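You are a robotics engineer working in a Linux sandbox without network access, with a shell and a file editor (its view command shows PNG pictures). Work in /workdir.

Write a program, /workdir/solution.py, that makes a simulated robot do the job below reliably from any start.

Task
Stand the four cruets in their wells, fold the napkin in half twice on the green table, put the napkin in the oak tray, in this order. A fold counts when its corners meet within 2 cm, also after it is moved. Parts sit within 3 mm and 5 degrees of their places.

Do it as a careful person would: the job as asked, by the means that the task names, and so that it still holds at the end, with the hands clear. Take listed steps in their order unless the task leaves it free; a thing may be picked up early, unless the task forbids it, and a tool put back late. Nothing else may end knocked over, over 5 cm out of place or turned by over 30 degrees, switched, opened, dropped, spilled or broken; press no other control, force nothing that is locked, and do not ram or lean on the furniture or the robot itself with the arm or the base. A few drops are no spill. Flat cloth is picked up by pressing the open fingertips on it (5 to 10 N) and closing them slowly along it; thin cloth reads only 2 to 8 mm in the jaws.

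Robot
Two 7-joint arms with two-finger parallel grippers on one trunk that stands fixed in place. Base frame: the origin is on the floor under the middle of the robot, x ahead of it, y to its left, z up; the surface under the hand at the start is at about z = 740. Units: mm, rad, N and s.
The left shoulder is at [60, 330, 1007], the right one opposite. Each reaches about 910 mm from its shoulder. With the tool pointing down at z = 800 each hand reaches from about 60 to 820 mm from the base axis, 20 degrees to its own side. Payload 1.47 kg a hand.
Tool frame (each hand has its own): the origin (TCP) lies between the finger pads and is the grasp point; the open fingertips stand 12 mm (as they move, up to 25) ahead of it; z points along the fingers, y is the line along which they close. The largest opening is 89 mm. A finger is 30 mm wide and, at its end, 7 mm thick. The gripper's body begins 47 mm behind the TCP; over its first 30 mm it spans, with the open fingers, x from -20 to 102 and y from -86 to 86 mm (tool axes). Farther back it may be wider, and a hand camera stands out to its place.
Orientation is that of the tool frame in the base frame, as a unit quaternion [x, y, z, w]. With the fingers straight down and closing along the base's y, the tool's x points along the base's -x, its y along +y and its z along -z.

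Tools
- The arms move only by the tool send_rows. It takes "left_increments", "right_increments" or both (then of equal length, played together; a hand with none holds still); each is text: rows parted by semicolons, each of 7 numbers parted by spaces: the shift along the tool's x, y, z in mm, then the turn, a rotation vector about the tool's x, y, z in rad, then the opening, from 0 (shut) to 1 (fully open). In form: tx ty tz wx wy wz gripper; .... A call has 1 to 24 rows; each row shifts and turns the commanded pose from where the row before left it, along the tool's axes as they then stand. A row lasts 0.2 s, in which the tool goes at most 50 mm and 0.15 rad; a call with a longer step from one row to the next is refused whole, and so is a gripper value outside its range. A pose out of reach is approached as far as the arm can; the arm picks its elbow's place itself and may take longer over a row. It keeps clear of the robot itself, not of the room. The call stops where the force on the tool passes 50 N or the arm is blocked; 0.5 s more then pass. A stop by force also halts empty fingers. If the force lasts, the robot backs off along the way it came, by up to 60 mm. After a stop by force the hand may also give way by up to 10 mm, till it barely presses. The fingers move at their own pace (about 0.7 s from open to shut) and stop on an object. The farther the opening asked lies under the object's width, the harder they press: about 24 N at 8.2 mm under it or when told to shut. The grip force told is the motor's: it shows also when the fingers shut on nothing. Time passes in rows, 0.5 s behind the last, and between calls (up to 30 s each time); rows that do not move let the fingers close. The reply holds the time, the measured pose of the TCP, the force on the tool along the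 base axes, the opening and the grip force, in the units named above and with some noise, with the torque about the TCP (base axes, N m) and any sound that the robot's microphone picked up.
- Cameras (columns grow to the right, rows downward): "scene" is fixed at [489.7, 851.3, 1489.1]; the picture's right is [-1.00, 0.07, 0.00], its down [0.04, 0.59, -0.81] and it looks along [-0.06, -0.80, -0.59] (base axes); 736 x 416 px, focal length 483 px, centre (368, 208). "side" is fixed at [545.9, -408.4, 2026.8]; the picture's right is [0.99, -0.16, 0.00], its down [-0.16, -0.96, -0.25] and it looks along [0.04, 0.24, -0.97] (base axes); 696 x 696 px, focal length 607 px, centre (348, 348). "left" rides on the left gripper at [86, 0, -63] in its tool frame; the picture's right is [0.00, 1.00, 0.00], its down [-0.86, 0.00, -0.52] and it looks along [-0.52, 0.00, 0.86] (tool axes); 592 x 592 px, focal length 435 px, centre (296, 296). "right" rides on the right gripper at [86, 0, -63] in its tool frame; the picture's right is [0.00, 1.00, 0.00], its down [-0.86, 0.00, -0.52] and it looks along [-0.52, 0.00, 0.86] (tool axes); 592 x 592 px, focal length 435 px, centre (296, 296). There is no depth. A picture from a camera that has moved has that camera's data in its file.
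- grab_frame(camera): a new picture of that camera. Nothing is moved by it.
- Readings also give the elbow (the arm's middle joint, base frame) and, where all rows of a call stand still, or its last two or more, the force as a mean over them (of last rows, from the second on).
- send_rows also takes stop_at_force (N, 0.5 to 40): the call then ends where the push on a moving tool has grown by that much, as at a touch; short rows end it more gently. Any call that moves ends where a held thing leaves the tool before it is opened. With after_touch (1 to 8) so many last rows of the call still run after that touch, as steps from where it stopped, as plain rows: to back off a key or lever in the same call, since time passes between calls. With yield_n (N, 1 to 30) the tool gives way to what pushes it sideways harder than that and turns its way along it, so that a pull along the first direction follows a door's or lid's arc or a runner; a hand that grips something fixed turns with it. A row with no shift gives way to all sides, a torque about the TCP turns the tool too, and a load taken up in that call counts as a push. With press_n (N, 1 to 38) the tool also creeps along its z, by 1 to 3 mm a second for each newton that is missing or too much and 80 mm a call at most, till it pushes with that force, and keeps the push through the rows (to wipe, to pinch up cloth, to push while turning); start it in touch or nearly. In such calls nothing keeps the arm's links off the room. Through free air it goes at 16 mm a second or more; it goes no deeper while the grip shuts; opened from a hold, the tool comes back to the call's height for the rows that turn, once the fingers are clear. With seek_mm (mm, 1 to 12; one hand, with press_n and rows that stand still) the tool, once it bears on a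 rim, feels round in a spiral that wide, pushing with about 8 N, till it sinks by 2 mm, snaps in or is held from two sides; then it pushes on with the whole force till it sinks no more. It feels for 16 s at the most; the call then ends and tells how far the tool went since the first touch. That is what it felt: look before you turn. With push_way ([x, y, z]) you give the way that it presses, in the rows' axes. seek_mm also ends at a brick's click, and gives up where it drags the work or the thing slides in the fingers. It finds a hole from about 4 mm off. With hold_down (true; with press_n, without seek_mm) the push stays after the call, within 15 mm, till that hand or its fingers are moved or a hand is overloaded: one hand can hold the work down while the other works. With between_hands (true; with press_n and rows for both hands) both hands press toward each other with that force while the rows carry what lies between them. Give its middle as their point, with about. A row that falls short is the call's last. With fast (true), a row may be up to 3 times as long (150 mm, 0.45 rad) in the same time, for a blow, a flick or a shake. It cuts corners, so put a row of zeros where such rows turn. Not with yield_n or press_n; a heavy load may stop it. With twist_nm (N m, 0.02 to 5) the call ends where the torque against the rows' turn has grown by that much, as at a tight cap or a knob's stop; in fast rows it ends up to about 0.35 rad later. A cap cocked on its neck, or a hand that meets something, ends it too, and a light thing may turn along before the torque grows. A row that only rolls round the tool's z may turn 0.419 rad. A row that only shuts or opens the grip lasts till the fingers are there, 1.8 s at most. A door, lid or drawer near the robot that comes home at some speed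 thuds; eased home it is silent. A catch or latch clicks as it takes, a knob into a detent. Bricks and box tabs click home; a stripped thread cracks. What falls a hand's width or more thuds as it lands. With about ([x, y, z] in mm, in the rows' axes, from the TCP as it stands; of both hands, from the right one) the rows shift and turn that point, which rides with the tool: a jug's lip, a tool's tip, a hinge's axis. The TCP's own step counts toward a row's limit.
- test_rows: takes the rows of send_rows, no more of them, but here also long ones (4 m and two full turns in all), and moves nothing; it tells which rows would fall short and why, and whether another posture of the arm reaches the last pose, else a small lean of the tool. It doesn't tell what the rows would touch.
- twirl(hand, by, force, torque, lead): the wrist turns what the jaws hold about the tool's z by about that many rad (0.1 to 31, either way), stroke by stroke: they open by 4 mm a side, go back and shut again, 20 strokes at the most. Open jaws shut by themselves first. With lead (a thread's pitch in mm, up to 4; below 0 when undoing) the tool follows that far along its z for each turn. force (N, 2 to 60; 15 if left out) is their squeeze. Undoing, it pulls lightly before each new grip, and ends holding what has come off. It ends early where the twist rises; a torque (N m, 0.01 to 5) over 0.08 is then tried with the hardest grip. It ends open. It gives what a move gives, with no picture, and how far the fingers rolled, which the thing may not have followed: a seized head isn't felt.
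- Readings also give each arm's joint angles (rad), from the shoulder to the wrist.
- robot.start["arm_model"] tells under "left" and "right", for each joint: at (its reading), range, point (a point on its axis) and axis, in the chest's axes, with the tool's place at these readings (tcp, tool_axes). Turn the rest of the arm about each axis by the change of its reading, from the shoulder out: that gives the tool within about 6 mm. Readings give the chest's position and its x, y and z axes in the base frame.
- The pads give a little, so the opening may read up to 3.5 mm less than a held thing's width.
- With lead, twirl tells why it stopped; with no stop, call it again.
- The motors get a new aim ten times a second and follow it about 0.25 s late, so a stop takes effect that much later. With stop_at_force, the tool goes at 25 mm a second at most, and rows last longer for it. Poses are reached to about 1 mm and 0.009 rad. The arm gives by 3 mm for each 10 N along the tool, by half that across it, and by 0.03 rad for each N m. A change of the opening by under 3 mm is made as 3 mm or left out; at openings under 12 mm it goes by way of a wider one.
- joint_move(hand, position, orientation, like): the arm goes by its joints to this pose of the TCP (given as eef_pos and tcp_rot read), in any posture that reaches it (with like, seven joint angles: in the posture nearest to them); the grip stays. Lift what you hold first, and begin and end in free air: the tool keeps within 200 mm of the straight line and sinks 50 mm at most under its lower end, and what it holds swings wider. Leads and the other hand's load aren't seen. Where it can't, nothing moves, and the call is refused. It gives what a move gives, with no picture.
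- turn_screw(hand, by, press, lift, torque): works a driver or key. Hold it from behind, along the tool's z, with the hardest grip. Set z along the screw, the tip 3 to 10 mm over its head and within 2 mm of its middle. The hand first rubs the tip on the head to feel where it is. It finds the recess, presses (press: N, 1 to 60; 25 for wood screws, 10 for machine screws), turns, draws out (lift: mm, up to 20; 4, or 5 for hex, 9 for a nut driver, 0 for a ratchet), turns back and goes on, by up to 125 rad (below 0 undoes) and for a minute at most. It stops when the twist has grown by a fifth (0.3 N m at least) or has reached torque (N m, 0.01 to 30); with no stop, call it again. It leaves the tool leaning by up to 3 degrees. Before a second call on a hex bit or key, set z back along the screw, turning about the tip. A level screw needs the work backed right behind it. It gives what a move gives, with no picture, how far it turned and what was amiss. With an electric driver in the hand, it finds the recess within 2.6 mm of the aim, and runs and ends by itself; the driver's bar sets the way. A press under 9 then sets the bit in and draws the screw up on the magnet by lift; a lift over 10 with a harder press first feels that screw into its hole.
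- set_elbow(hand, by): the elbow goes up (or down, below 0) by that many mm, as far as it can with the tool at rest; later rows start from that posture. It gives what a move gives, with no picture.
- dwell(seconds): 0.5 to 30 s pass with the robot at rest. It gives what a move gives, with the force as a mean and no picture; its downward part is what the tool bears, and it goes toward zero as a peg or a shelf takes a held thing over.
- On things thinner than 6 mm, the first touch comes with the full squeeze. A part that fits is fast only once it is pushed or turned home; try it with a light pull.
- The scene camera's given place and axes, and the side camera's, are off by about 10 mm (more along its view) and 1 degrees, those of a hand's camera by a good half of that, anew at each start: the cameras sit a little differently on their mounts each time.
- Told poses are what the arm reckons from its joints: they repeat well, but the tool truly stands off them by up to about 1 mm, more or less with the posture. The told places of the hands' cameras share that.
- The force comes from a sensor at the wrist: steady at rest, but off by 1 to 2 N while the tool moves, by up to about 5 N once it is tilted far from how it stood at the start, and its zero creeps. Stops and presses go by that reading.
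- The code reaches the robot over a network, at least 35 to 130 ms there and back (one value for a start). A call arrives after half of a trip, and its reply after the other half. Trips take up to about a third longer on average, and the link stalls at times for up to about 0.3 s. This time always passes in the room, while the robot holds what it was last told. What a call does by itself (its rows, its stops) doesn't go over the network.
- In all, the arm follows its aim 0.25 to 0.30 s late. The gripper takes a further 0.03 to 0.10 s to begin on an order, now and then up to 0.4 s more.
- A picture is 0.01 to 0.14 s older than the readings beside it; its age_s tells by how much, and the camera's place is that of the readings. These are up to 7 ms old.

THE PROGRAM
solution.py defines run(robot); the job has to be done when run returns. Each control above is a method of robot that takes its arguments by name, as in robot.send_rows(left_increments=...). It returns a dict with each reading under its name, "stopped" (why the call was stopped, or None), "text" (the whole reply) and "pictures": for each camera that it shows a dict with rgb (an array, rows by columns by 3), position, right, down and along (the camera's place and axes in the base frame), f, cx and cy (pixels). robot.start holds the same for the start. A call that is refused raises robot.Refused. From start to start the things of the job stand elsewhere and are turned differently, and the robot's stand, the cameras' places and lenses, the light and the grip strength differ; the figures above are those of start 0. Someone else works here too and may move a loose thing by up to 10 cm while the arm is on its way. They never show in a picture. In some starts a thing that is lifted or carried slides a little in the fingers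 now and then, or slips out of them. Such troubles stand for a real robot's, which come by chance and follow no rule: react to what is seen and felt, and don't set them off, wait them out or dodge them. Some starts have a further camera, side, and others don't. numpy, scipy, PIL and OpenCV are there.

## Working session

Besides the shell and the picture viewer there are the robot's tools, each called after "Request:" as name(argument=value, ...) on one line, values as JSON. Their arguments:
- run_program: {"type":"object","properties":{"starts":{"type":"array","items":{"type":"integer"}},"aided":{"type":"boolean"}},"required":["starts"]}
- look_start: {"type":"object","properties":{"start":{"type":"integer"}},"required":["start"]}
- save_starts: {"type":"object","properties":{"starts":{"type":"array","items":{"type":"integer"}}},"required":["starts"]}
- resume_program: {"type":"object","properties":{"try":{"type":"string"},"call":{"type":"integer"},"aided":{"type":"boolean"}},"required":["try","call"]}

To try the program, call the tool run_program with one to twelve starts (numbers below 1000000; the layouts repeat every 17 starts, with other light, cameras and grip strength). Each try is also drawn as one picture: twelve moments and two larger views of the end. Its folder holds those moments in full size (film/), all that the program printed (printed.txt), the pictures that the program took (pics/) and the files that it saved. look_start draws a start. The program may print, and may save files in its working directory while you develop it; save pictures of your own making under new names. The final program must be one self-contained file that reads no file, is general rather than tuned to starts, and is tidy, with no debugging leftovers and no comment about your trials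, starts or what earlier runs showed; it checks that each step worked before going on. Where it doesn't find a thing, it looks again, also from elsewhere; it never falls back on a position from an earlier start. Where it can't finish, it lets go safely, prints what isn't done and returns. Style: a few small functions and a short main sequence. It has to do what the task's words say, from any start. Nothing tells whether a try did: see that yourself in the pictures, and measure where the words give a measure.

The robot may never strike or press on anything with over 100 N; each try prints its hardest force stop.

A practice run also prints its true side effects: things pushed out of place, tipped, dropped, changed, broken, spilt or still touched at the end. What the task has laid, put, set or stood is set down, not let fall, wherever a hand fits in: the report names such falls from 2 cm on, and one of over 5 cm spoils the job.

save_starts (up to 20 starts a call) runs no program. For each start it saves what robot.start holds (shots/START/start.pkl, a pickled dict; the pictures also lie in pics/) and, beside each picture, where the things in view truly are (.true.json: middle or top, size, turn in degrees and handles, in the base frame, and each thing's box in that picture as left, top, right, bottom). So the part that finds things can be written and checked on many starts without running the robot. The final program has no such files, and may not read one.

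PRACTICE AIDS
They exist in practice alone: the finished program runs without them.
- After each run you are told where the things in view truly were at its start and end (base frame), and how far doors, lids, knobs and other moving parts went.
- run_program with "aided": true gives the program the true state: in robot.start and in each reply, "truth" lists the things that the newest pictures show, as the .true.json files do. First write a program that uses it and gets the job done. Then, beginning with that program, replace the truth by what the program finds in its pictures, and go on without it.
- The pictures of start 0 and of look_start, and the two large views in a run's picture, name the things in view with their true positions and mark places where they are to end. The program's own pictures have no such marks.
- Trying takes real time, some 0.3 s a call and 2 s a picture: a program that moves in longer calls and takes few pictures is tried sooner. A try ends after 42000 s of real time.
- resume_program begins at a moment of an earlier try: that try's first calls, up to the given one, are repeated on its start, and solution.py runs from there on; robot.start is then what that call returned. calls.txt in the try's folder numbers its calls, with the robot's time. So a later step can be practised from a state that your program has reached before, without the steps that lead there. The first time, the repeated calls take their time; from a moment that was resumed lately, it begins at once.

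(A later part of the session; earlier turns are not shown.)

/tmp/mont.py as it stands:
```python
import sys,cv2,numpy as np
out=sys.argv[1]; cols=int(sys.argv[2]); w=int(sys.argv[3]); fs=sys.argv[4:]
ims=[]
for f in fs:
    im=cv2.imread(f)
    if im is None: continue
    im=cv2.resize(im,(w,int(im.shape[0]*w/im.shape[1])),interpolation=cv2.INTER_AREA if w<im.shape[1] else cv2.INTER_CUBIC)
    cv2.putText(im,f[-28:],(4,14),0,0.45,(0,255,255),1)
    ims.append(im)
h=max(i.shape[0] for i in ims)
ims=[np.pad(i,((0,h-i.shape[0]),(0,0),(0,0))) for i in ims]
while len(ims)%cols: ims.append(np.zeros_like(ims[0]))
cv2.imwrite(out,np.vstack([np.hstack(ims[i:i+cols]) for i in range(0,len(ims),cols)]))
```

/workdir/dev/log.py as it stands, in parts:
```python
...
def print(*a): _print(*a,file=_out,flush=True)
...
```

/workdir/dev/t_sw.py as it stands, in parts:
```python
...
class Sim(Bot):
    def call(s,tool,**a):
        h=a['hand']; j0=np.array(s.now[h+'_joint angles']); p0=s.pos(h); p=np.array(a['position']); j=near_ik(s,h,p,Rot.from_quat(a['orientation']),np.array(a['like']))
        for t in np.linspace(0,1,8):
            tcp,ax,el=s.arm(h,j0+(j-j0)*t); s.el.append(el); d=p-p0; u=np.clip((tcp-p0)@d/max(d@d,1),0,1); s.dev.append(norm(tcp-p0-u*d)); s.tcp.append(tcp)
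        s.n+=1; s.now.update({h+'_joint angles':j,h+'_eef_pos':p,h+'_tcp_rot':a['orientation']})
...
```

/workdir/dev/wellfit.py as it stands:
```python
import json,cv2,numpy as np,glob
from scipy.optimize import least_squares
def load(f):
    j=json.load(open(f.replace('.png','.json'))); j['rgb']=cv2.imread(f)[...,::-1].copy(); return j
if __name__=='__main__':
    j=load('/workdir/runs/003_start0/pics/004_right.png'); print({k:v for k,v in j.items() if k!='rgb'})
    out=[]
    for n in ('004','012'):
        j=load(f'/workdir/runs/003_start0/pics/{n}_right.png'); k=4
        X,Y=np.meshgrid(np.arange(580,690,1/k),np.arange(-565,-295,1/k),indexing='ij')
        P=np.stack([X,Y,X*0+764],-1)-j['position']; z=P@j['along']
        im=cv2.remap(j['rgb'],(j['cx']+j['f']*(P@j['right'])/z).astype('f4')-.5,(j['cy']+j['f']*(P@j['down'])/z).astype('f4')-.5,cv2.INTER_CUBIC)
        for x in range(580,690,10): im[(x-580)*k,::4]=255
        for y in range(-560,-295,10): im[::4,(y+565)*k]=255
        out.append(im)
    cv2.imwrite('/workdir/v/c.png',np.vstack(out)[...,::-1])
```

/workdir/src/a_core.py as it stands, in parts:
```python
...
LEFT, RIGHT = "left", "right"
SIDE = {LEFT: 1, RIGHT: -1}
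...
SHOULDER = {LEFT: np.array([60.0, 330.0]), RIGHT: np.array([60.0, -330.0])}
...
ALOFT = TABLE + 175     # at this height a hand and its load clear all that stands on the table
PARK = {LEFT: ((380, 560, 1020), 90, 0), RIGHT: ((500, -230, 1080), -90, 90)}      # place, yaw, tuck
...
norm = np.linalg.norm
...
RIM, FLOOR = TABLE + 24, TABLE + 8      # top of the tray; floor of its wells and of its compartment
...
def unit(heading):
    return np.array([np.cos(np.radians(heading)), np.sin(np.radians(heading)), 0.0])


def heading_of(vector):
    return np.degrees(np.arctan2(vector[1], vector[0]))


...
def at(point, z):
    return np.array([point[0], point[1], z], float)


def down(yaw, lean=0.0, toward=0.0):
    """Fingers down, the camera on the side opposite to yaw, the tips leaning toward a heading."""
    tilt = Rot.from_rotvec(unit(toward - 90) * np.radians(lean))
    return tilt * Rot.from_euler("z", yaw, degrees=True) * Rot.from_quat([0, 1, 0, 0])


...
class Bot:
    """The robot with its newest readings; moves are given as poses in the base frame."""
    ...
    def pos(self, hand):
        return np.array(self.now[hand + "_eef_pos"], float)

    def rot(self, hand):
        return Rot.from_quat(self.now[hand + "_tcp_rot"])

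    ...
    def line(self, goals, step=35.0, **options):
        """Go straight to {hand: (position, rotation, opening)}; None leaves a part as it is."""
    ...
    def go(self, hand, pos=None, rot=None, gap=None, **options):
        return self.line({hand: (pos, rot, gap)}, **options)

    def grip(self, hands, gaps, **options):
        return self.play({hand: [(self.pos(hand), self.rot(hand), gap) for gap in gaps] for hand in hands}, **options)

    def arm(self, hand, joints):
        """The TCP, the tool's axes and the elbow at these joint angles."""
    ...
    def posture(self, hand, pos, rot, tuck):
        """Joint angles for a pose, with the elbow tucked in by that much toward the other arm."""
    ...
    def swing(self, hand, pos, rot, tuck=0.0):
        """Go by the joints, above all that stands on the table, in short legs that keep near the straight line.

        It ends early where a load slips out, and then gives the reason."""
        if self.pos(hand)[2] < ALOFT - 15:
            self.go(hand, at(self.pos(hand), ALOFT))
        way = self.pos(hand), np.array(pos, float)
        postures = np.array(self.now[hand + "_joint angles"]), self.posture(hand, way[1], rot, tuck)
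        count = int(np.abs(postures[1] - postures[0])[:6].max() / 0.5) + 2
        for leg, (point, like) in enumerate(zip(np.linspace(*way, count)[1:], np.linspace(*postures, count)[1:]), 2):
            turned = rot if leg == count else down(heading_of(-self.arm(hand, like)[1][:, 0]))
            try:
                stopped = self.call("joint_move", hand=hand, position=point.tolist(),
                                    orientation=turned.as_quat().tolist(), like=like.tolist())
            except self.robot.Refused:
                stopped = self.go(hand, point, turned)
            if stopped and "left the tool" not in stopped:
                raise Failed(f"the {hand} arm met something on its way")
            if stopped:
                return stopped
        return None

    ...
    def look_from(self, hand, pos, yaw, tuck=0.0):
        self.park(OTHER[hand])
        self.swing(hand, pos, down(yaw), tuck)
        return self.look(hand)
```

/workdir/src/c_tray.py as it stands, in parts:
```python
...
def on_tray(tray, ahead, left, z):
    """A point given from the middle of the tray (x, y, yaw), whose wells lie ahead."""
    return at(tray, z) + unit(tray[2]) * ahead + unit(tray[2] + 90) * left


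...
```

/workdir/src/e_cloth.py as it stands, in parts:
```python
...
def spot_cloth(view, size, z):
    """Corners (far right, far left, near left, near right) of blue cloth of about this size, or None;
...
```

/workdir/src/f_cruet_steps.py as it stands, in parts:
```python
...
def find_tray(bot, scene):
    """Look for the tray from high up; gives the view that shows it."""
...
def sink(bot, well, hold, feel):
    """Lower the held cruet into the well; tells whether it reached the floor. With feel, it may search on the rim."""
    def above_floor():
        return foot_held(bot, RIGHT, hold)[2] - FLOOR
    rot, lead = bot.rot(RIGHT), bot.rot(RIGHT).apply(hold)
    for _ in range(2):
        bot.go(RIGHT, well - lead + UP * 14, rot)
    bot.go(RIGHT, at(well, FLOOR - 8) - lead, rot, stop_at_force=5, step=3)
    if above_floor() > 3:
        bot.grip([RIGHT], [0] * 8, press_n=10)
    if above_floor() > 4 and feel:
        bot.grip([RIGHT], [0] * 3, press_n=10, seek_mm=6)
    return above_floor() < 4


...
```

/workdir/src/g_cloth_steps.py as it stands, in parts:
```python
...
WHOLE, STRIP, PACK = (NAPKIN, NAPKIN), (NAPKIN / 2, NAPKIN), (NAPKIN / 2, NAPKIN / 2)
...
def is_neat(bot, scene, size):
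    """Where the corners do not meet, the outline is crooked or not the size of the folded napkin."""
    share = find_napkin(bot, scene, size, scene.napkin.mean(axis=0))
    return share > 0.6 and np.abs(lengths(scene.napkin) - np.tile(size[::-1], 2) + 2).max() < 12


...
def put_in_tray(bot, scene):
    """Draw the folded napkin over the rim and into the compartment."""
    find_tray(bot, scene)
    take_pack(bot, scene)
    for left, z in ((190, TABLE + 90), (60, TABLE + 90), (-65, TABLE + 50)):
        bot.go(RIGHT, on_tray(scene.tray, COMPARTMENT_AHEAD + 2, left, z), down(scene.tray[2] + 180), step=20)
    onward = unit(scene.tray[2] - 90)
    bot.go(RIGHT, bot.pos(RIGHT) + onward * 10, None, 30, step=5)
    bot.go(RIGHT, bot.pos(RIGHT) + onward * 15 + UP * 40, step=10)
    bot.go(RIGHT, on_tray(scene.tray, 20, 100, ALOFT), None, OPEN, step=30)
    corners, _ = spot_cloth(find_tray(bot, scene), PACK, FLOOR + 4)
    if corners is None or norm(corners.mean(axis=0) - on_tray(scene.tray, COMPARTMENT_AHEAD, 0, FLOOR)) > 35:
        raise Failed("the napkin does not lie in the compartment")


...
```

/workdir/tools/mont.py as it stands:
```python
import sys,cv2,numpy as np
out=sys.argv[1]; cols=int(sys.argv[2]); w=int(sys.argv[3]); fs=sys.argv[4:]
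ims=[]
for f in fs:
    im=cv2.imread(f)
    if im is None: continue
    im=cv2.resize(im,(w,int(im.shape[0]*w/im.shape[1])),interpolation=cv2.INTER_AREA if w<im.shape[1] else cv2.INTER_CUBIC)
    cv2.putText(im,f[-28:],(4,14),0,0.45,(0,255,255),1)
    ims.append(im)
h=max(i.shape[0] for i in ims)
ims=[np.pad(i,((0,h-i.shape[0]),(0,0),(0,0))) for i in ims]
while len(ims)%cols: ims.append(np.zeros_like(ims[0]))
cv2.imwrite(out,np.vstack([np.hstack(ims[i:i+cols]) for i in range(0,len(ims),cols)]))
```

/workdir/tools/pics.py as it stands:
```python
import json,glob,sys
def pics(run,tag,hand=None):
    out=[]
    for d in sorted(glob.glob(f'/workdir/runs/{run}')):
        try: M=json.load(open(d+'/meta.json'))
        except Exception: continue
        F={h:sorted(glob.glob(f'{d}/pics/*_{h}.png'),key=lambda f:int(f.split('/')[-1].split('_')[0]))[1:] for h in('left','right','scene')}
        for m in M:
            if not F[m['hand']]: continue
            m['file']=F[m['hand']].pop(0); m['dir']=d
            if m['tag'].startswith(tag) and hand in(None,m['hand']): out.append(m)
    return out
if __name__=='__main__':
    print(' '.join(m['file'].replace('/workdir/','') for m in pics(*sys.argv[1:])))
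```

```bash
cd /workdir; cat > /tmp/pC.py <<'EOF'
def settle(self, hand, pos, rot, near, lowest, tuck=None):
    inward = unit(heading_of(pos[:2] - SHOULDER[hand]) - 90 * SIDE[hand])[:2]
    def misfit(joints):
        tcp, axes, elbow = self.arm(hand, joints)
        return np.r_[tcp - pos, 300 * cv2.Rodrigues(rot.as_matrix() @ axes.T)[0].ravel(),
                     0 if tuck is None else 0.05 * ((elbow[:2] - SHOULDER[hand]) @ inward - tuck), joints - near]
    return least_squares(misfit, near, bounds=(np.where(np.arange(7) == 1, lowest, -np.inf), np.inf), max_nfev=40).x
def swing(self, hand, pos, rot, tuck=0.0):
    way = self.pos(hand), np.array(pos, float)
    postures = np.array(self.now[hand + "_joint angles"]), self.posture(hand, way[1], rot, tuck)
    count = int(np.abs(postures[1] - postures[0])[:6].max() / 0.5) + 2
    for leg, (point, like) in enumerate(zip(np.linspace(*way, count)[1:], np.linspace(*postures, count)[1:]), 2):
        turned = rot if leg == count else down(heading_of(-self.arm(hand, like)[1][:, 0]))
        like = settle(self, hand, point, turned, like, min(like[1], 0.05) - 0.01)
        self.call("joint_move", hand=hand, position=point.tolist(), orientation=turned.as_quat().tolist(), like=like.tolist())
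Bot.swing=swing
EOF
python3 dev/t_sw.py /tmp/pC.py 2>&1 | cut -c1-200
```

```text
0 -430 park -6/103/3 | look 186/2/2 | nap 103/108/3 | strip 103/6/2 | nap 131/30/1 | pack 131/5/2 | nap 74/3/4 | look 156/73/3 | take 186/8/2
1 -480 park -15/114/3 | look 232/1/2 | nap -38/340/4 | strip 113/7/2 | nap 181/30/1 | pack 181/5/2 | nap 124/3/4 | look 206/88/4 | take 232/10/2
10 -480 park 5/110/3 | look 243/6/1 | nap 84/159/5 | strip 84/7/2 | nap 181/30/1 | pack 181/5/2 | nap 124/3/4 | look 206/88/5 | take 243/10/2
11 -330 park -137/284/4 | look 97/1/2 | nap 39/6/3 | strip 45/6/2 | nap 30/30/1 | pack 30/5/2 | nap -25/3/4 | look 40/5/3 | take 106/19/1
12 -380 park -64/105/3 | look 147/3/3 | nap 93/8/3 | strip 96/21/1 | nap 90/29/1 | pack 90/3/2 | nap 68/2/3 | look 94/5/3 | take 148/8/2
13 -380 park -11/84/3 | look 145/0/1 | nap -106/335/5 | strip 26/6/2 | nap 81/30/1 | pack 81/5/2 | nap 24/3/4 | look 106/67/5 | take 145/7/2
14 -330 park 19/91/5 | look 97/1/2 | nap 39/5/3 | strip 46/6/2 | nap 31/30/1 | pack 31/5/2 | nap -25/3/4 | look 40/5/3 | take 106/19/1
15 -380 park -66/106/3 | look 145/0/1 | nap -106/335/5 | strip 26/6/2 | nap 81/30/1 | pack 81/5/2 | nap 24/3/4 | look 106/68/5 | take 145/7/2
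16 -330 park 19/89/5 | look 97/4/3 | nap 69/4/3 | strip 63/5/2 | nap 40/29/1 | pack 40/3/2 | nap 18/2/3 | look 52/5/3 | take 112/6/2
2 -280 park -11/33/5 | look 47/0/1 | nap -3/88/4 | strip -8/53/2 | nap 6/29/1 | pack 6/3/2 | nap -21/3/3 | look 4/44/4 | take 47/6/2
3 -380 park -33/86/3 | look 146/1/2 | nap 76/78/3 | strip 76/9/2 | nap 81/30/1 | pack 81/5/2 | nap 24/3/4 | look 106/55/3 | take 146/24/1
4 -330 park -131/286/4 | look 97/4/3 | nap 70/4/3 | strip 63/5/2 | nap 40/29/1 | pack 40/3/2 | nap 18/2/3 | look 52/5/3 | take 112/6/2
5 -380 park -45/91/3 | look 145/0/1 | nap -106/335/5 | strip 26/6/2 | nap 81/30/1 | pack 81/5/2 | nap 24/3/4 | look 106/67/5 | take 145/7/2
6 -330 park -138/282/3 | look 95/0/1 | nap -82/332/5 | strip 2/6/2 | nap 31/30/1 | pack 31/5/2 | nap -25/3/4 | look 56/53/5 | take 95/6/2
7 -430 park 23/114/4 | look 184/2/3 | nap 125/4/3 | strip 126/21/1 | nap 140/29/1 | pack 140/3/2 | nap 118/2/3 | look 137/7/3 | take 184/9/2
8 -330 park 5/92/4 | look 95/0/1 | nap -82/332/5 | strip 2/6/2 | nap 31/30/1 | pack 31/5/2 | nap -25/3/4 | look 56/53/5 | take 95/6/2
9 -330 park -146/278/3 | look 97/0/1 | nap 32/91/4 | strip 32/51/2 | nap 31/30/1 | pack 31/5/2 | nap -25/3/4 | look 56/45/4 | take 100/19/1
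```

```bash
cd /workdir; head -12 runs/025_start3300/all.txt | cut -c1-220; head -8 runs/025_start3300/log.txt | cut -c1-250; cat dev/t_el.py; python3 dev/t_el.py 025 | cut -c1-220
```

```text
1 3.5 ['find_tray'] joint_move l [388.4, 469.5, 1039.9] F [0.1, -0.1, 0.1] gap 88.7 0.0 el [12, 266, 1294] q [-0.7, -0.4, 0.3, 2.2, 0.1, 1.3, 0.3]
2 7.1 ['find_tray'] joint_move l [379.9, 560.0, 1020.4] F [0.3, -0.1, 0.1] gap 88.7 0.0 el [31, 315, 1303] q [-0.6, -0.3, -0.1, 2.2, -0.0, 1.2, -2.2]
3 8.3 ['find_tray'] joint_move r [463.7, -118.5, 1038.0] F [0.0, -0.1, 0.0] gap 88.7 0.1 el [88, -322, 1302] q [0.8, -0.1, -0.3, 1.9, -0.0, 1.3, -2.3]
4 9.5 ['find_tray'] joint_move r [472.5, -146.4, 1048.2] F [-0.3, 0.1, 0.1] gap 88.7 0.1 el [91, -338, 1303] q [1.1, -0.1, -0.6, 1.9, -0.1, 1.3, -2.0]
5 10.8 ['find_tray'] joint_move r [481.7, -174.3, 1058.5] F [0.0, 0.1, 0.0] gap 88.7 0.0 el [102, -369, 1299] q [1.5, -0.2, -1.0, 1.9, -0.2, 1.4, -1.7]
6 11.8 ['find_tray'] joint_move r [490.4, -201.4, 1069.5] F [0.4, 0.3, -0.1] gap 88.7 0.1 el [98, -368, 1299] q [1.4, -0.2, -1.0, 1.9, -0.2, 1.4, -1.4]
7 13.7 ['find_tray'] joint_move r [500.3, -230.5, 1079.9] F [0.1, -0.2, 0.0] gap 88.7 0.0 el [76, -227, 1285] q [1.9, 0.4, -1.9, 1.8, 0.4, 1.5, -1.6]
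9 15.3 ['measure_tray'] joint_move r [532.7, -254.7, 930.0] F [0.4, 0.0, 0.0] gap 88.7 0.1 el [121, -204, 1269] q [1.5, 0.4, -1.5, 2.0, 0.5, 1.1, -1.8]
10 16.1 ['measure_tray'] send_rows r [532.4, -253.8, 929.9] F [0.1, 0.0, -0.1] gap 88.7 0.1 el [122, -206, 1270] q [1.5, 0.4, -1.5, 2.0, 0.5, 1.1, -1.8]
12 19.4 ['measure_tray'] send_rows r [502.5, -285.1, 929.8] F [-0.2, -0.1, 0.2] gap 88.7 0.1 el [108, -127, 1220] q [1.6, 0.8, -1.7, 2.1, 0.8, 1.3, -0.5]
14 22.4 ['measure_tray'] send_rows r [533.8, -314.4, 929.6] F [-0.1, 0.0, -0.2] gap 88.7 0.1 el [165, -102, 1168] q [1.3, 1.0, -1.7, 2.0, 1.0, 1.5, 0.7]
16 23.9 ['measure_tray'] send_rows r [531.9, -255.0, 840.2] F [0.2, 0.1, 0.1] gap 88.7 0.0 el [148, -74, 1131] q [1.4, 1.1, -1.6, 2.1, 1.2, 1.4, 0.8]
  # 6 11.8 ['find_tray'] ['the right forearm leant on something, up to 5 N'] 
  # 7 13.7 ['find_tray'] ['the right forearm leant on something, up to 5 N'] 
8 t14 find_tray [ 412.9 -285.4    0.4] [ 2.9 -5.4  0.4]
21 t30 measure_tray [ 410.5 -280.2   -0.1] [ 0.5 -0.2 -0.1] [ 0.4 -4.  -5.8  4.2 11.  -9.1]
30 t44 survey_cruets [-6.3 -8.3 -7.4 -1.   6.4  1.1] ('oil', [-2.3, 3.8]) ('vin', [-2.7, 1.0]) ('pep', [-1.9, -1.8]) ('sal', [-1.2, -0.8])
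35 t57 approach sal left True [297.5 329.4 740. ] [296. 328. 740.] 0
41 t63 take sal left [ 0.2 -1.5 50.8] 27.9 [1.5 0.1]
43 t64 secure True
import glob,re,json,sys,numpy as np,collections
W=collections.defaultdict(list); starts=[]
for d in sorted(sum([glob.glob('/workdir/runs/%s_*'%r) for r in sys.argv[1:]],[])):
    M=json.load(open(d+'/meta.json')); ty=[t['centre'][1] for m in M for t in m['truth'] or [] if t['name']=='oak tray' and 'centre' in t][0]
    prev=None
    for l in open(d+'/all.txt'):
        m=re.search(r' r \[([^]]*)\].*? el \[([^]]*)\] q \[([^]]*)\]',l)
        if not m: continue
        el=eval(m.group(2)); tag=re.search(r"\[(.*?)\]",l).group(1)[1:12]
        W[tag.split(':')[0]].append((el[1],int(ty),d[-4:],int(l.split()[0]),[int(float(x)) for x in m.group(1).split(',')]))
for k,v in W.items():
    w=sorted(v,key=lambda x:x[0]-x[1])[0]; print(k,'min el',min(v)[0],'| worst rel',w[0]-w[1],w)
find_tray' min el -448 | worst rel -89 (-369, -280, '3300', 5, [481, -174, 1058])
measure_tra min el -253 | worst rel 74 (-206, -280, '3300', 10, [532, -253, 929])
survey_crue min el -250 | worst rel 53 (-227, -280, '3300', 23, [500, -229, 1080])
approach min el -340 | worst rel 19 (-261, -280, '3300', 55, [373, 42, 980])
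take min el -178 | worst rel 132 (-148, -280, '3300', 59, [309, 178, 853])
carry min el -259 | worst rel 93 (-187, -280, '3300', 108, [531, -19, 829])
set_down' min el -237 | worst rel 104 (-226, -330, '3304', 84, [531, -70, 915])
seat min el -294 | worst rel 26 (-254, -280, '3300', 205, [530, -366, 913])
sink' min el -293 | worst rel 51 (-229, -280, '3300', 207, [530, -368, 828])
insert min el -296 | worst rel 19 (-261, -280, '3300', 211, [530, -367, 914])
seen_in_wel min el -297 | worst rel 19 (-261, -280, '3300', 212, [530, -367, 914])
stand_cruet min el -297 | worst rel 21 (-259, -280, '3300', 214, [530, -367, 915])
find_napkin min el -473 | worst rel -93 (-473, -380, '3303', 194, [407, -176, 1095])
lay_strip' min el -368 | worst rel -21 (-301, -280, '3300', 223, [382, 9, 1017])
pinch' min el -315 | worst rel 26 (-254, -280, '3300', 227, [464, -59, 803])
squeeze' min el -295 | worst rel 83 (-247, -330, '3312', 256, [435, 12, 769])
lay' min el -376 | worst rel -72 (-352, -280, '3300', 233, [335, -95, 939])
release' min el -319 | worst rel -18 (-298, -280, '3300', 321, [437, -11, 835])
lay_pack' min el -288 | worst rel 13 (-267, -280, '3300', 245, [404, 51, 998])
take_pack' min el -241 | worst rel 128 (-202, -330, '3304', 326, [492, -137, 998])
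put_in_tray min el -450 | worst rel 30 (-450, -480, '3299', 255, [427, -554, 789])
let_go' min el -231 | worst rel 49 (-231, -280, '3300', 332, [389, 99, 1119])
look_around min el -197 | worst rel 183 (-197, -380, '3303', 160, [196, 200, 1050])
```

```bash
cd /workdir; python3 - <<'EOF'
import pickle,glob,json,os
for f in sorted(glob.glob('shots/*/start.pkl'),key=lambda f:int(f.split('/')[1])%17):
    st=pickle.load(open(f,'rb'))
    T=[t for g in glob.glob(os.path.dirname(f)+'/pics/*.true.json') for t in (lambda j: j if isinstance(j,list) else j.get('things',[]))(json.load(open(g)))]
    tr=[t for t in T if t['name']=='oak tray']
    ty=(tr[0].get('centre') or tr[0]['top'])[1] if tr else None
    print(f.split('/')[1],int(f.split('/')[1])%17,ty,st['right_eef_pos'],st['right_joint angles'],st['right_elbow'])
print(st['arm_model']['right']['range'])
EOF
```

```text
0 0 -430.0 [425.6, -182.2, 1077.1] [1.445, -0.476, -0.833, 2.005, -0.347, 1.477, -2.435] [86.1, -437.1, 1283.9]
1 1 -480.0 [390.9, -248.6, 1088.3] [1.319, -0.714, -0.726, 2.11, -0.452, 1.6, -2.428] [54.0, -495.8, 1254.4]
2 2 -280.0 [461.9, -26.9, 988.4] [0.429, 0.101, 0.227, 1.861, -0.024, 1.183, -2.478] [127.9, -285.9, 1292.9]
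3 3 -380.0 [433.5, -162.6, 998.4] [1.45, -0.382, -0.906, 2.173, -0.316, 1.229, -2.452] [91.9, -413.1, 1291.0]
4 4 -330.0 [444.6, -129.1, 1049.5] [0.925, -0.169, -0.407, 1.97, -0.068, 1.328, -2.602] [76.0, -344.2, 1304.2]
5 5 -380.0 [429.8, -171.0, 1016.0] [1.438, -0.426, -0.881, 2.149, -0.339, 1.292, -2.44] [87.9, -425.0, 1288.1]
6 6 -330.0 [443.5, -134.7, 1039.5] [0.962, -0.185, -0.449, 2.011, -0.082, 1.299, -2.599] [74.0, -349.1, 1304.0]
7 7 -430.0 [365.9, -140.1, 1092.1] [1.028, -0.431, -0.368, 2.068, -0.148, 1.48, -2.435] [36.1, -406.1, 1294.0]
8 8 -330.0 [448.2, -116.2, 1006.5] [0.641, -0.112, -0.131, 2.049, -0.016, 1.203, -2.627] [79.0, -324.0, 1303.8]
9 9 -330.0 [441.3, -140.3, 997.1] [1.178, -0.213, -0.665, 2.129, -0.141, 1.183, -2.564] [82.0, -361.9, 1302.0]
10 10 -480.0 [405.9, -222.4, 1079.3] [1.365, -0.621, -0.768, 2.084, -0.417, 1.536, -2.428] [67.0, -474.1, 1266.9]
11 11 -330.0 [443.0, -133.7, 1004.9] [0.932, -0.169, -0.429, 2.096, -0.075, 1.201, -2.606] [76.0, -345.0, 1304.0]
12 12 -380.0 [421.9, -190.2, 1074.1] [1.428, -0.506, -0.82, 2.032, -0.365, 1.478, -2.431] [82.1, -445.3, 1280.9]
13 13 -380.0 [439.5, -145.5, 1001.8] [1.456, -0.307, -0.904, 2.128, -0.255, 1.218, -2.475] [95.1, -392.0, 1295.9]
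14 14 -330.0 [454.1, -89.7, 1026.4] [0.45, -0.059, 0.094, 1.936, 0.005, 1.264, -2.599] [90.1, -309.9, 1302.9]
15 15 -380.0 [421.2, -191.7, 1078.3] [1.424, -0.513, -0.813, 2.025, -0.367, 1.489, -2.433] [81.0, -447.0, 1280.0]
16 16 -330.0 [453.6, -90.5, 1013.7] [0.449, -0.058, 0.096, 1.97, 0.005, 1.227, -2.599] [89.9, -310.2, 1302.0]
[[-3.05433, 3.05433], [-2.02458, 2.05949], [-3.05433, 3.05433], [-0.05236, 3.15905], [-3.05433, 3.05433], [-1.65806, 3.10669], [-3.05433, 3.05433]]
```

```bash
cd /workdir; cat > /tmp/pD.py <<'EOF'
MODE=os.environ.get('M','xy')
def swing(self, hand, pos, rot, tuck=0.0):
    way = self.pos(hand), np.array(pos, float)
    postures = np.array(self.now[hand + "_joint angles"]), self.posture(hand, way[1], rot, tuck)
    count = int(np.abs(postures[1] - postures[0])[:6].max() / 0.5) + 2
    for leg, (point, like) in enumerate(zip(np.linspace(*way, count)[1:], np.linspace(*postures, count)[1:]), 2):
        tcp,axes,_=self.arm(hand, like)
        turned = rot if leg == count else down(heading_of(-axes[:, 0]))
        if leg<count:
            if MODE=='xy': point=at(tcp,point[2])
            if MODE=='y': point[1]=max(point[1],tcp[1])
        self.call("joint_move", hand=hand, position=point.tolist(), orientation=turned.as_quat().tolist(), like=like.tolist())
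Bot.swing=swing
EOF
M=xy python3 dev/t_sw.py /tmp/pD.py 2>&1 | cut -c1-200 | awk 'NR==1||NR==3||NR==5||NR==6||NR==10||NR==14||NR==17'; echo; M=y python3 dev/t_sw.py /tmp/pD.py 2>&1 | cut -c1-200 | awk 'NR==1||NR==3||NR==5||NR==6||NR==10||NR==14||NR==17'
```

```text
0 -430 park -6/81/3 | look 186/1/2 | nap 103/11/3 | strip 103/6/2 | nap 131/30/1 | pack 131/3/2 | nap 102/2/4 | look 155/9/3 | take 186/8/2
10 -480 park 5/99/3 | look 243/6/1 | nap 54/101/5 | strip 84/8/2 | nap 181/30/1 | pack 181/3/2 | nap 152/2/4 | look 127/45/5 | take 243/11/2
12 -380 park -64/85/3 | look 147/3/3 | nap 99/5/3 | strip 96/21/1 | nap 90/29/1 | pack 90/3/2 | nap 68/2/3 | look 115/6/3 | take 148/6/2
13 -380 park -25/59/3 | look 145/0/1 | nap -16/79/5 | strip 26/7/2 | nap 81/30/1 | pack 81/3/2 | nap 52/2/4 | look 34/44/5 | take 145/8/2
2 -280 park -44/32/5 | look 47/0/1 | nap -30/38/4 | strip -8/6/2 | nap 6/29/1 | pack 6/3/2 | nap -21/2/3 | look 7/18/4 | take 47/9/2
6 -330 park -38/64/3 | look 95/0/1 | nap -37/60/5 | strip 9/6/2 | nap 31/30/1 | pack 31/3/2 | nap 2/2/4 | look -3/38/5 | take 95/7/2
9 -330 park -54/58/3 | look 97/0/1 | nap 25/13/4 | strip 32/6/2 | nap 31/30/1 | pack 31/3/2 | nap 2/2/4 | look 46/8/4 | take 100/19/1

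0 -430 park -6/76/3 | look 186/2/2 | nap 96/16/3 | strip 103/6/2 | nap 131/30/1 | pack 131/3/2 | nap 102/1/4 | look 111/16/3 | take 186/9/2
10 -480 park 5/91/3 | look 243/6/1 | nap 33/127/5 | strip 84/8/2 | nap 181/30/1 | pack 181/3/2 | nap 152/1/4 | look 66/103/5 | take 243/10/2
12 -380 park -64/79/3 | look 147/3/3 | nap 94/4/3 | strip 96/21/1 | nap 90/29/1 | pack 90/3/2 | nap 68/2/3 | look 101/6/3 | take 148/8/2
13 -380 park -19/56/3 | look 145/0/1 | nap -43/108/5 | strip 26/7/2 | nap 81/30/1 | pack 81/3/2 | nap 52/1/4 | look -8/84/5 | take 145/7/2
2 -280 park -56/46/5 | look 47/0/1 | nap -61/68/4 | strip -10/7/2 | nap 6/29/1 | pack 6/3/2 | nap -21/3/3 | look -24/42/4 | take 47/7/2
6 -330 park -39/68/3 | look 95/0/1 | nap -66/90/5 | strip 9/7/2 | nap 31/30/1 | pack 31/3/2 | nap 2/1/4 | look -39/69/5 | take 95/6/2
9 -330 park -51/58/3 | look 97/0/1 | nap -13/26/4 | strip 32/6/2 | nap 31/30/1 | pack 31/3/2 | nap 2/1/4 | look -2/22/4 | take 100/19/1
```

```bash
cd /workdir; cat > dev/t_sw2.py <<'EOF'
exec(open('/workdir/dev/base.py').read())
import re,json,collections
class R:
    def __init__(s,st): s.start=st
b=Bot(R(pickle.load(open('/workdir/shots/0/start.pkl','rb'))))
W=collections.defaultdict(list)
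for d in sorted(sum([glob.glob('/workdir/runs/%s_*'%r) for r in sys.argv[1:]],[])):
    if not os.path.exists(d+'/all.txt'): continue
    M=json.load(open(d+'/meta.json')); ty=[t['centre'][1] for m in M for t in m['truth'] or [] if t['name']=='oak tray' and 'centre' in t]
    if not ty: continue
    ty=ty[0]; last={}; cur=None; sw=[]
    for l in open(d+'/all.txt'):
        ms=re.findall(r' ([lr]) \[([^]]*)\] F.*? el \[([^]]*)\] q \[([^]]*)\]',l); n=int(l.split()[0]); tag=re.search(r"\[(.*?)\]",l).group(1)[1:12].split(':')[0]
        for h,p,el,q in ms:
            p=np.array(eval(p));q=np.array(eval(q))
            if 'joint_move' in l and h in last:
                if cur and cur['h']==h and cur['n']==n-1: cur.update(n=n,p1=p,q1=q)
                else: cur=dict(h=h,n=n,p0=last[h][0],q0=last[h][1],p1=p,q1=q,tag=tag); sw.append(cur)
            last[h]=p,q
    for s in sw:
        hand=LEFT if s['h']=='l' else RIGHT; T=np.linspace(0,1,12)
        P=np.array([b.arm(hand,s['q0']+(s['q1']-s['q0'])*t)[0] for t in T]); P+=np.outer(1-T,s['p0']-P[0])+np.outer(T,s['p1']-P[-1])
        dd=(s['p1']-s['p0'])[:2]; u=np.clip((P-s['p0'])[:,:2]@dd/max(dd@dd,1),0,1); dev=norm((P-s['p0'])[:,:2]-np.outer(u,dd),axis=1).max()
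        W[s['tag'],s['h']].append((int(dev),int(P[:,1].min()-ty),int(min(s['p0'][1],s['p1'][1])-ty),int(P[:,0].min()),int(P[:,0].max()),d[-4:],s['n']))
for k,v in W.items(): print(k,len(v),'maxdev',max(v),'| miny',min(v,key=lambda x:x[1])[1:3],'x',min(x[3] for x in v),max(x[4] for x in v))
EOF
python3 dev/t_sw2.py 022 023 024 025
```

```text
Traceback (most recent call last):
  File "/workdir/dev/t_sw2.py", line 9, in <module>
    M=json.load(open(d+'/meta.json')); ty=[t['centre'][1] for m in M for t in m['truth'] or [] if t['name']=='oak tray' and 'centre' in t]
                ~~~~^^^^^^^^^^^^^^^^
FileNotFoundError: [Errno 2] No such file or directory: '/workdir/runs/022_start3231/meta.json'
```

```bash
cd /workdir; sed -i "s#if not os.path.exists(d+'/all.txt'): continue#if not os.path.exists(d+'/meta.json'): continue#" dev/t_sw2.py; python3 dev/t_sw2.py 022 023 024 025
```

```text
("find_tray'", 'l') 18 maxdev (47, 703, 703, 380, 430, '3308', 3) | miny (647, 647) x 375 529
("find_tray'", 'r') 74 maxdev (80, 98, 98, 374, 513, '3308', 239) | miny (-103, -103) x 370 681
('measure_tra', 'r') 24 maxdev (35, 23, 23, 500, 683, '3305', 10) | miny (21, 21) x 499 683
('survey_crue', 'r') 24 maxdev (43, -7, -7, 499, 684, '3305', 26) | miny (-7, -7) x 499 684
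('survey_crue', 'l') 48 maxdev (83, 379, 379, 379, 531, '3300', 26) | miny (379, 379) x 342 531
('approach', 'l') 113 maxdev (89, 595, 595, 380, 664, '3299', 63) | miny (408, 408) x 249 771
('look_around', 'l') 83 maxdev (305, 479, 479, 380, 711, '3283', 145) | miny (339, 339) x 316 711
('look_around', 'r') 346 maxdev (134, 118, 226, 559, 673, '3289', 276) | miny (-103, -103) x 196 679
('take_fallen', 'r') 120 maxdev (80, 41, 41, 413, 563, '3289', 239) | miny (-102, -102) x 217 679
('put_fallen', 'r') 96 maxdev (175, 166, 339, 493, 645, '3284', 167) | miny (165, 339) x 295 645
('approach', 'r') 129 maxdev (169, -21, -21, 338, 615, '3308', 150) | miny (-90, -90) x 196 682
('seat', 'r') 101 maxdev (13, 247, 261, 679, 680, '3310', 194) | miny (246, 260) x 517 682
('take_fallen', 'l') 13 maxdev (104, 350, 350, 380, 545, '3268', 332) | miny (330, 330) x 293 651
('put_fallen', 'l') 8 maxdev (65, 339, 339, 394, 515, '3286', 167) | miny (329, 329) x 293 652
('find_napkin', 'r') 40 maxdev (49, 97, 97, 301, 473, '3308', 185) | miny (97, 97) x 299 638
("lay_strip'", 'r') 12 maxdev (31, 202, 202, 400, 551, '3298', 234) | miny (190, 190) x 299 615
("lay_strip'", 'l') 12 maxdev (99, 485, 485, 379, 521, '3299', 195) | miny (471, 471) x 379 586
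('find_napkin', 'l') 27 maxdev (71, 535, 535, 380, 637, '3310', 226) | miny (473, 473) x 379 637
("lay_pack'", 'l') 15 maxdev (34, 588, 588, 380, 621, '3310', 233) | miny (528, 528) x 379 621
("lay_pack'", 'r') 15 maxdev (6, 489, 489, 374, 439, '3299', 216) | miny (329, 329) x 373 459
("take_pack'", 'r') 11 maxdev (53, 98, 98, 477, 545, '3308', 242) | miny (98, 98) x 477 631
```

```bash
cd /workdir; sed -i "s/            if MODE=='y'.*/            if MODE=='c': point=point+np.clip(tcp-point,-CL,CL)*[1,1,0]/; s/^MODE=.*/MODE=os.environ.get('M','xy'); CL=float(os.environ.get('CL',60))/" /tmp/pD.py; for c in 60 90; do CL=$c M=c python3 dev/t_sw.py /tmp/pD.py 2>&1 | cut -c1-200 | awk 'NR==3||NR==5||NR==6||NR==10||NR==14||NR==17'; echo; done
```

```text
10 -480 park 5/99/3 | look 243/6/1 | nap 54/101/5 | strip 84/8/2 | nap 181/30/1 | pack 181/3/2 | nap 152/2/4 | look 123/47/5 | take 243/11/2
12 -380 park -64/85/3 | look 147/3/3 | nap 99/5/3 | strip 96/21/1 | nap 90/29/1 | pack 90/3/2 | nap 68/2/3 | look 115/6/3 | take 148/6/2
13 -380 park -25/59/3 | look 145/0/1 | nap -16/79/5 | strip 26/7/2 | nap 81/30/1 | pack 81/3/2 | nap 52/2/4 | look 34/44/5 | take 145/8/2
2 -280 park -44/32/5 | look 47/0/1 | nap -30/38/4 | strip -8/6/2 | nap 6/29/1 | pack 6/3/2 | nap -21/2/3 | look 7/18/4 | take 47/9/2
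6 -330 park -38/64/3 | look 95/0/1 | nap -37/60/5 | strip 9/6/2 | nap 31/30/1 | pack 31/3/2 | nap 2/2/4 | look -3/38/5 | take 95/7/2
9 -330 park -54/58/3 | look 97/0/1 | nap 25/13/4 | strip 32/6/2 | nap 31/30/1 | pack 31/3/2 | nap 2/2/4 | look 46/8/4 | take 100/19/1

10 -480 park 5/99/3 | look 243/6/1 | nap 54/101/5 | strip 84/8/2 | nap 181/30/1 | pack 181/3/2 | nap 152/2/4 | look 127/45/5 | take 243/11/2
12 -380 park -64/85/3 | look 147/3/3 | nap 99/5/3 | strip 96/21/1 | nap 90/29/1 | pack 90/3/2 | nap 68/2/3 | look 115/6/3 | take 148/6/2
13 -380 park -25/59/3 | look 145/0/1 | nap -16/79/5 | strip 26/7/2 | nap 81/30/1 | pack 81/3/2 | nap 52/2/4 | look 34/44/5 | take 145/8/2
2 -280 park -44/32/5 | look 47/0/1 | nap -30/38/4 | strip -8/6/2 | nap 6/29/1 | pack 6/3/2 | nap -21/2/3 | look 7/18/4 | take 47/9/2
6 -330 park -38/64/3 | look 95/0/1 | nap -37/60/5 | strip 9/6/2 | nap 31/30/1 | pack 31/3/2 | nap 2/2/4 | look -3/38/5 | take 95/7/2
9 -330 park -54/58/3 | look 97/0/1 | nap 25/13/4 | strip 32/6/2 | nap 31/30/1 | pack 31/3/2 | nap 2/2/4 | look 46/8/4 | take 100/19/1
```

```bash
cd /workdir; cp -r src src_bak_029; python3 - <<'EOF'
import re
p='src/a_core.py'; s=open(p).read()
old=s[s.index('    def swing(self'):s.index('            try:\n                stopped = self.call("joint_move"')]
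new='''    def legs(self, hand, pos, rot, tuck):
        """Poses and postures on the way to a pose: the joints turn evenly, but the tool keeps near a straight line."""
        postures = np.array(self.now[hand + "_joint angles"]), self.posture(hand, pos, rot, tuck)
        count, legs = int(np.abs(postures[1] - postures[0])[:6].max() / 0.5) + 2, []
        for point, like in zip(np.linspace(self.pos(hand), pos, count)[1:-1], np.linspace(*postures, count)[1:-1]):
            tcp, axes, _ = self.arm(hand, like)
            legs.append((point + np.clip(tcp - point, -60, 60) * [1, 1, 0], down(heading_of(-axes[:, 0])), like))
        return legs + [(pos, rot, postures[1])]

    def swing(self, hand, pos, rot, tuck=0.0):
        """Go by the joints, above all that stands on the table. Where a load slips out, it ends and tells so."""
        if self.pos(hand)[2] < ALOFT - 15:
            self.go(hand, at(self.pos(hand), ALOFT))
        for point, turned, like in self.legs(hand, np.array(pos, float), rot, tuck):
'''
s=s.replace(old,new); open(p,'w').write(s)

p='src/f_cruet_steps.py'; s=open(p).read()
old='''    if above_floor() > 3:
        bot.grip([RIGHT], [0] * 8, press_n=10)
'''
new='''    before = np.inf
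    while 3 < above_floor() < before - 1:
        before = above_floor()
        bot.grip([RIGHT], [0] * 8, press_n=10)
'''
assert old in s; s=s.replace(old,new); open(p,'w').write(s)

p='src/g_cloth_steps.py'; s=open(p).read()
s=s.replace('return share > 0.6 and','return share > 0.84 and')
old='''    corners, _ = spot_cloth(find_tray(bot, scene), PACK, FLOOR + 4)
'''
new='''    view = bot.look_from(RIGHT, on_tray(scene.tray, 70, 100, 1080), -90, PARK[RIGHT][2])
    corners, _ = spot_cloth(view, PACK, FLOOR + 4)
'''
assert old in s; s=s.replace(old,new); open(p,'w').write(s)
EOF
python3 dev/t_sw.py | cut -c1-200 | awk 'NR==10||NR==14'; grep -n "" runs/025_start3300/all.txt | sed -n '/^[0-9]*:21[6-9] /,/^[0-9]*:240 /p' | cut -d: -f2- | sed -E 's/ el \[[^]]*\] q \[[^]]*\]//g' | cut -c1-200; grep -E "spot_cloth|squeeze|is_neat" runs/025_start3300/log.txt | cut -c1-260 | head -8; ls runs/025_start3300/pics | sed -n '50,70p'
```

```text
2 -280 park -44/32/5 | look 47/0/1 | nap -30/38/4 | strip -8/6/2 | nap 6/29/1 | pack 6/3/2 | nap -21/2/3 | look 7/18/4 | take 47/9/2
6 -330 park -38/64/3 | look 95/0/1 | nap -37/60/5 | strip 9/6/2 | nap 31/30/1 | pack 31/3/2 | nap 2/2/4 | look -3/38/5 | take 95/7/2
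216 283.5 ['find_tray'] joint_move r [481.2, -181.2, 1080.0] F [-0.5, 0.3, 0.2] gap 88.4 0.1
218 284.9 ['find_napkin'] joint_move r [435.9, -116.4, 1089.8] F [-0.4, 0.6, 0.3] gap 88.4 0.0
219 287.3 ['find_napkin'] joint_move r [391.7, -51.8, 1100.2] F [-0.2, 0.3, 0.4] gap 88.4 0.0
220 288.5 ['find_napkin'] joint_move r [346.8, 14.4, 1109.9] F [-0.8, 0.9, 0.2] gap 88.4 0.0
221 289.9 ['find_napkin'] joint_move r [301.9, 79.2, 1119.5] F [-0.6, 0.2, 0.6] gap 88.4 0.0
223 292.3 ['lay_strip'] joint_move r [382.6, 9.7, 1017.1] F [-0.2, 0.4, 0.0] gap 88.4 0.0
224 294.0 ['lay_strip'] joint_move r [464.8, -59.2, 914.9] F [-0.6, 0.3, 0.5] gap 88.4 0.0
225 295.4 ['lay_strip'] joint_move l [403.0, 390.3, 966.7] F [0.1, -0.4, 0.2] gap 72.1 0.1
226 297.6 ['lay_strip'] joint_move l [425.2, 222.2, 915.4] F [0.2, 0.0, 0.2] gap 72.1 0.0
227 300.0 ['pinch'] send_rows l [425.3, 220.5, 803.8] F [-0.1, -0.5, 0.3] gap 45.9 0.0 r [464.5, -59.4, 803.9] F [-0.4, 0.6, 0.7] gap 46.2 0.1
228 301.0 ['pinch'] send_rows l [426.5, 220.7, 767.4] F [0.2, -0.4, 0.2] gap 45.9 0.1 r [464.8, -59.5, 767.2] F [-0.6, 0.3, 0.2] gap 46.9 0.2
229 302.2 ['pinch'] send_rows l [427.2, 220.3, 764.6] F [-1.4, 0.4, 9.2] gap 46.2 1.2 r [465.9, -59.0, 764.3] F [-1.7, -0.4, 7.5] gap 46.9 1.0
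230 321.2 ['pinch'] send_rows l [426.8, 220.5, 766.3] F [0.1, -0.9, 6.1] gap 5.4 4.2 r [466.2, -58.5, 765.8] F [-0.4, 0.8, 6.4] gap 2.0 27.6
231 323.0 ['squeeze'] send_rows l [426.7, 220.4, 766.7] F [-0.2, -0.3, 1.1] gap 2.0 27.9
232 324.9 ['lay'] send_rows l [426.7, 220.1, 939.0] F [0.4, -0.1, 0.0] gap 2.0 28.0 r [464.7, -59.7, 938.7] F [-0.5, 0.1, 0.3] gap 2.0 28.0
233 326.7 ['lay'] send_rows l [335.1, 194.2, 941.5] F [0.1, -0.9, 0.3] gap 2.0 28.0 r [335.0, -95.6, 939.2] F [-0.5, 0.7, 0.0] gap 2.0 28.1
234 330.1 ['lay'] send_rows l [580.9, 194.2, 771.7] F [-0.5, -0.2, 0.8] gap 2.0 27.8 r [581.7, -94.6, 773.6] F [-0.8, 0.6, 0.8] gap 2.0 28.2
235 331.4 ['release'] send_rows l [580.8, 194.0, 775.4] F [-0.2, -0.5, 0.9] gap 24.1 0.1 r [581.9, -94.5, 776.9] F [-0.5, 0.5, 0.3] gap 24.1 0.1
236 332.6 ['release'] send_rows l [615.6, 194.0, 834.9] F [0.3, -0.2, 0.3] gap 24.1 0.0 r [616.1, -93.9, 836.7] F [-0.5, 0.4, 0.3] gap 24.1 0.0
237 334.2 ['release'] send_rows l [615.6, 193.4, 915.1] F [-0.4, -0.2, 0.2] gap 88.7 0.2 r [616.1, -93.9, 914.8] F [-0.8, 1.0, 0.1] gap 88.7 0.0
238 336.3 ['find_napkin'] joint_move l [498.6, 375.5, 966.8] F [-0.3, -0.4, 0.7] gap 88.7 0.2
239 337.9 ['find_napkin'] joint_move l [380.2, 559.7, 1019.7] F [-0.2, -0.5, 0.6] gap 88.7 0.0
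240 339.9 ['find_napkin'] joint_move r [374.4, 50.4, 1119.7] F [-0.4, 0.6, 0.1] gap 88.7 0.1
222 t290 spot_cloth [[637, -60], [588, 267], [256, 223], [299, -106]] [331. 335. 331. 340.] 0.91 TRUE pairs 339 337 all 476 top 748 [[636, -60], [586, 273], [253, 222], [300, -105]]
231 t323 squeeze ('r', 2.0, 27.7) ('l', 2.0, 27.9)
241 t340 spot_cloth [[591, -120], [596, 220], [424, 219], [416, -119]] [340. 173. 337. 175.] 0.77 TRUE pairs 23 72 all 361 top 769 [[427, -97], [489, 235], [419, 219], [419, -119]]
241 t340 is_neat True
253 t372 squeeze ('l', 2.0, 23.8) ('r', 3.7, 28.0)
264 t388 spot_cloth [[595, -106], [598, 207], [430, 261], [414, -99]] [313. 176. 360. 181.] 0.70 TRUE pairs 23 78 all 348 top 760 [[437, -93], [501, 238], [427, 212], [415, -99]]
274 t417 squeeze ('l', 3.7, 23.5) ('r', 2.7, 20.4)
285 t432 spot_cloth [[595, -99], [605, 216], [422, 243], [422, -90]] [315. 185. 333. 173.] 0.53 TRUE pairs 28 105 all 339 top 760 [[441, -92], [518, 234], [421, 195], [413, -88]]
097_right.png
104_left.json
104_left.png
108_left.json
108_left.png
118_right.json
118_right.png
121_right.json
121_right.png
125_right.json
125_right.png
127_right.json
127_right.png
130_right.json
130_right.png
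136_right.json
136_right.png
144_right.json
144_right.png
147_left.json
147_left.png
```

```bash
cd /workdir; python3 tools/mont.py v/m1.png 2 700 runs/025_start3300/pics/222_right.png runs/025_start3300/pics/241_right.png; grep -h "first\|squeeze" runs/025_*/log.txt | grep "'r'" | head -0; for d in runs/025_*; do grep -m1 -A0 "'pinch'.* gap [0-9]\.[0-9] " $d/all.txt | sed -E 's/ el \[[^]]*\] q \[[^]]*\]//g; s/F \[[^]]*\]//g' | cut -c1-140; grep -m1 spot_cloth $d/log.txt | grep -o "\] [01]\.[0-9]* TRUE.*top [0-9]*"; done
```

```text
241 312.1 ['pinch'] send_rows l [511.8, 49.3, 766.0]  gap 2.2 6.4 r [552.4, -226.8, 766.2]  gap 2.2 4.8
] 0.90 TRUE pairs 339 336 all 475 top 752
199 278.8 ['pinch'] send_rows l [458.5, 4.0, 765.9]  gap 2.0 28.0 r [481.3, -275.2, 766.0]  gap 2.0 27.6
] 0.90 TRUE pairs 339 336 all 476 top 752
230 321.2 ['pinch'] send_rows l [426.8, 220.5, 766.3]  gap 5.4 4.2 r [466.2, -58.5, 765.8]  gap 2.0 27.6
] 0.91 TRUE pairs 339 337 all 476 top 748
215 298.0 ['pinch'] send_rows l [469.3, 109.2, 765.9]  gap 2.1 28.6 r [520.1, -166.0, 765.9]  gap 2.1 28.2
] 0.90 TRUE pairs 339 336 all 475 top 749
207 287.0 ['pinch'] send_rows l [425.9, 118.4, 766.3]  gap 2.0 28.0 r [466.5, -159.2, 765.9]  gap 2.0 28.0
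] 0.89 TRUE pairs 339 336 all 475 top 751
280 358.3 ['pinch'] send_rows l [397.1, 192.3, 765.8]  gap 2.0 27.9 r [422.8, -86.2, 766.3]  gap 2.0 27.5
] 0.88 TRUE pairs 339 336 all 475 top 752
202 276.4 ['pinch'] send_rows l [573.6, 68.0, 766.1]  gap 2.0 27.4 r [612.4, -210.4, 763.8]  gap 2.0 28.0
] 0.91 TRUE pairs 339 336 all 475 top 752
241 333.6 ['pinch'] send_rows l [416.6, 140.2, 766.0]  gap 2.0 26.9 r [442.5, -138.7, 765.9]  gap 2.0 27.1
] 0.93 TRUE pairs 339 336 all 475 top 752
195 285.5 ['pinch'] send_rows l [382.5, 60.2, 765.8]  gap 2.0 27.6 r [440.6, -213.5, 765.5]  gap 2.0 27.8
] 0.92 TRUE pairs 339 335 all 474 top 750
218 326.8 ['pinch'] send_rows l [577.7, 119.9, 764.6]  gap 1.9 28.3 r [617.1, -157.1, 765.8]  gap 1.9 28.1
] 0.90 TRUE pairs 339 336 all 475 top 752
234 315.8 ['pinch'] send_rows l [512.3, 143.2, 766.0]  gap 1.9 27.6 r [531.8, -136.8, 765.8]  gap 1.9 27.6
] 0.90 TRUE pairs 339 335 all 475 top 752
207 289.1 ['pinch'] send_rows l [395.3, 103.1, 765.3]  gap 2.1 27.5 r [446.9, -172.6, 765.6]  gap 2.1 28.2
] 0.88 TRUE pairs 339 336 all 475 top 750[ WARN:0@0.022] global loadsave.cpp:275 findDecoder imread_('runs/025_start3300/pics/241_right.png'): can't open/read file: check file path/integrity
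```

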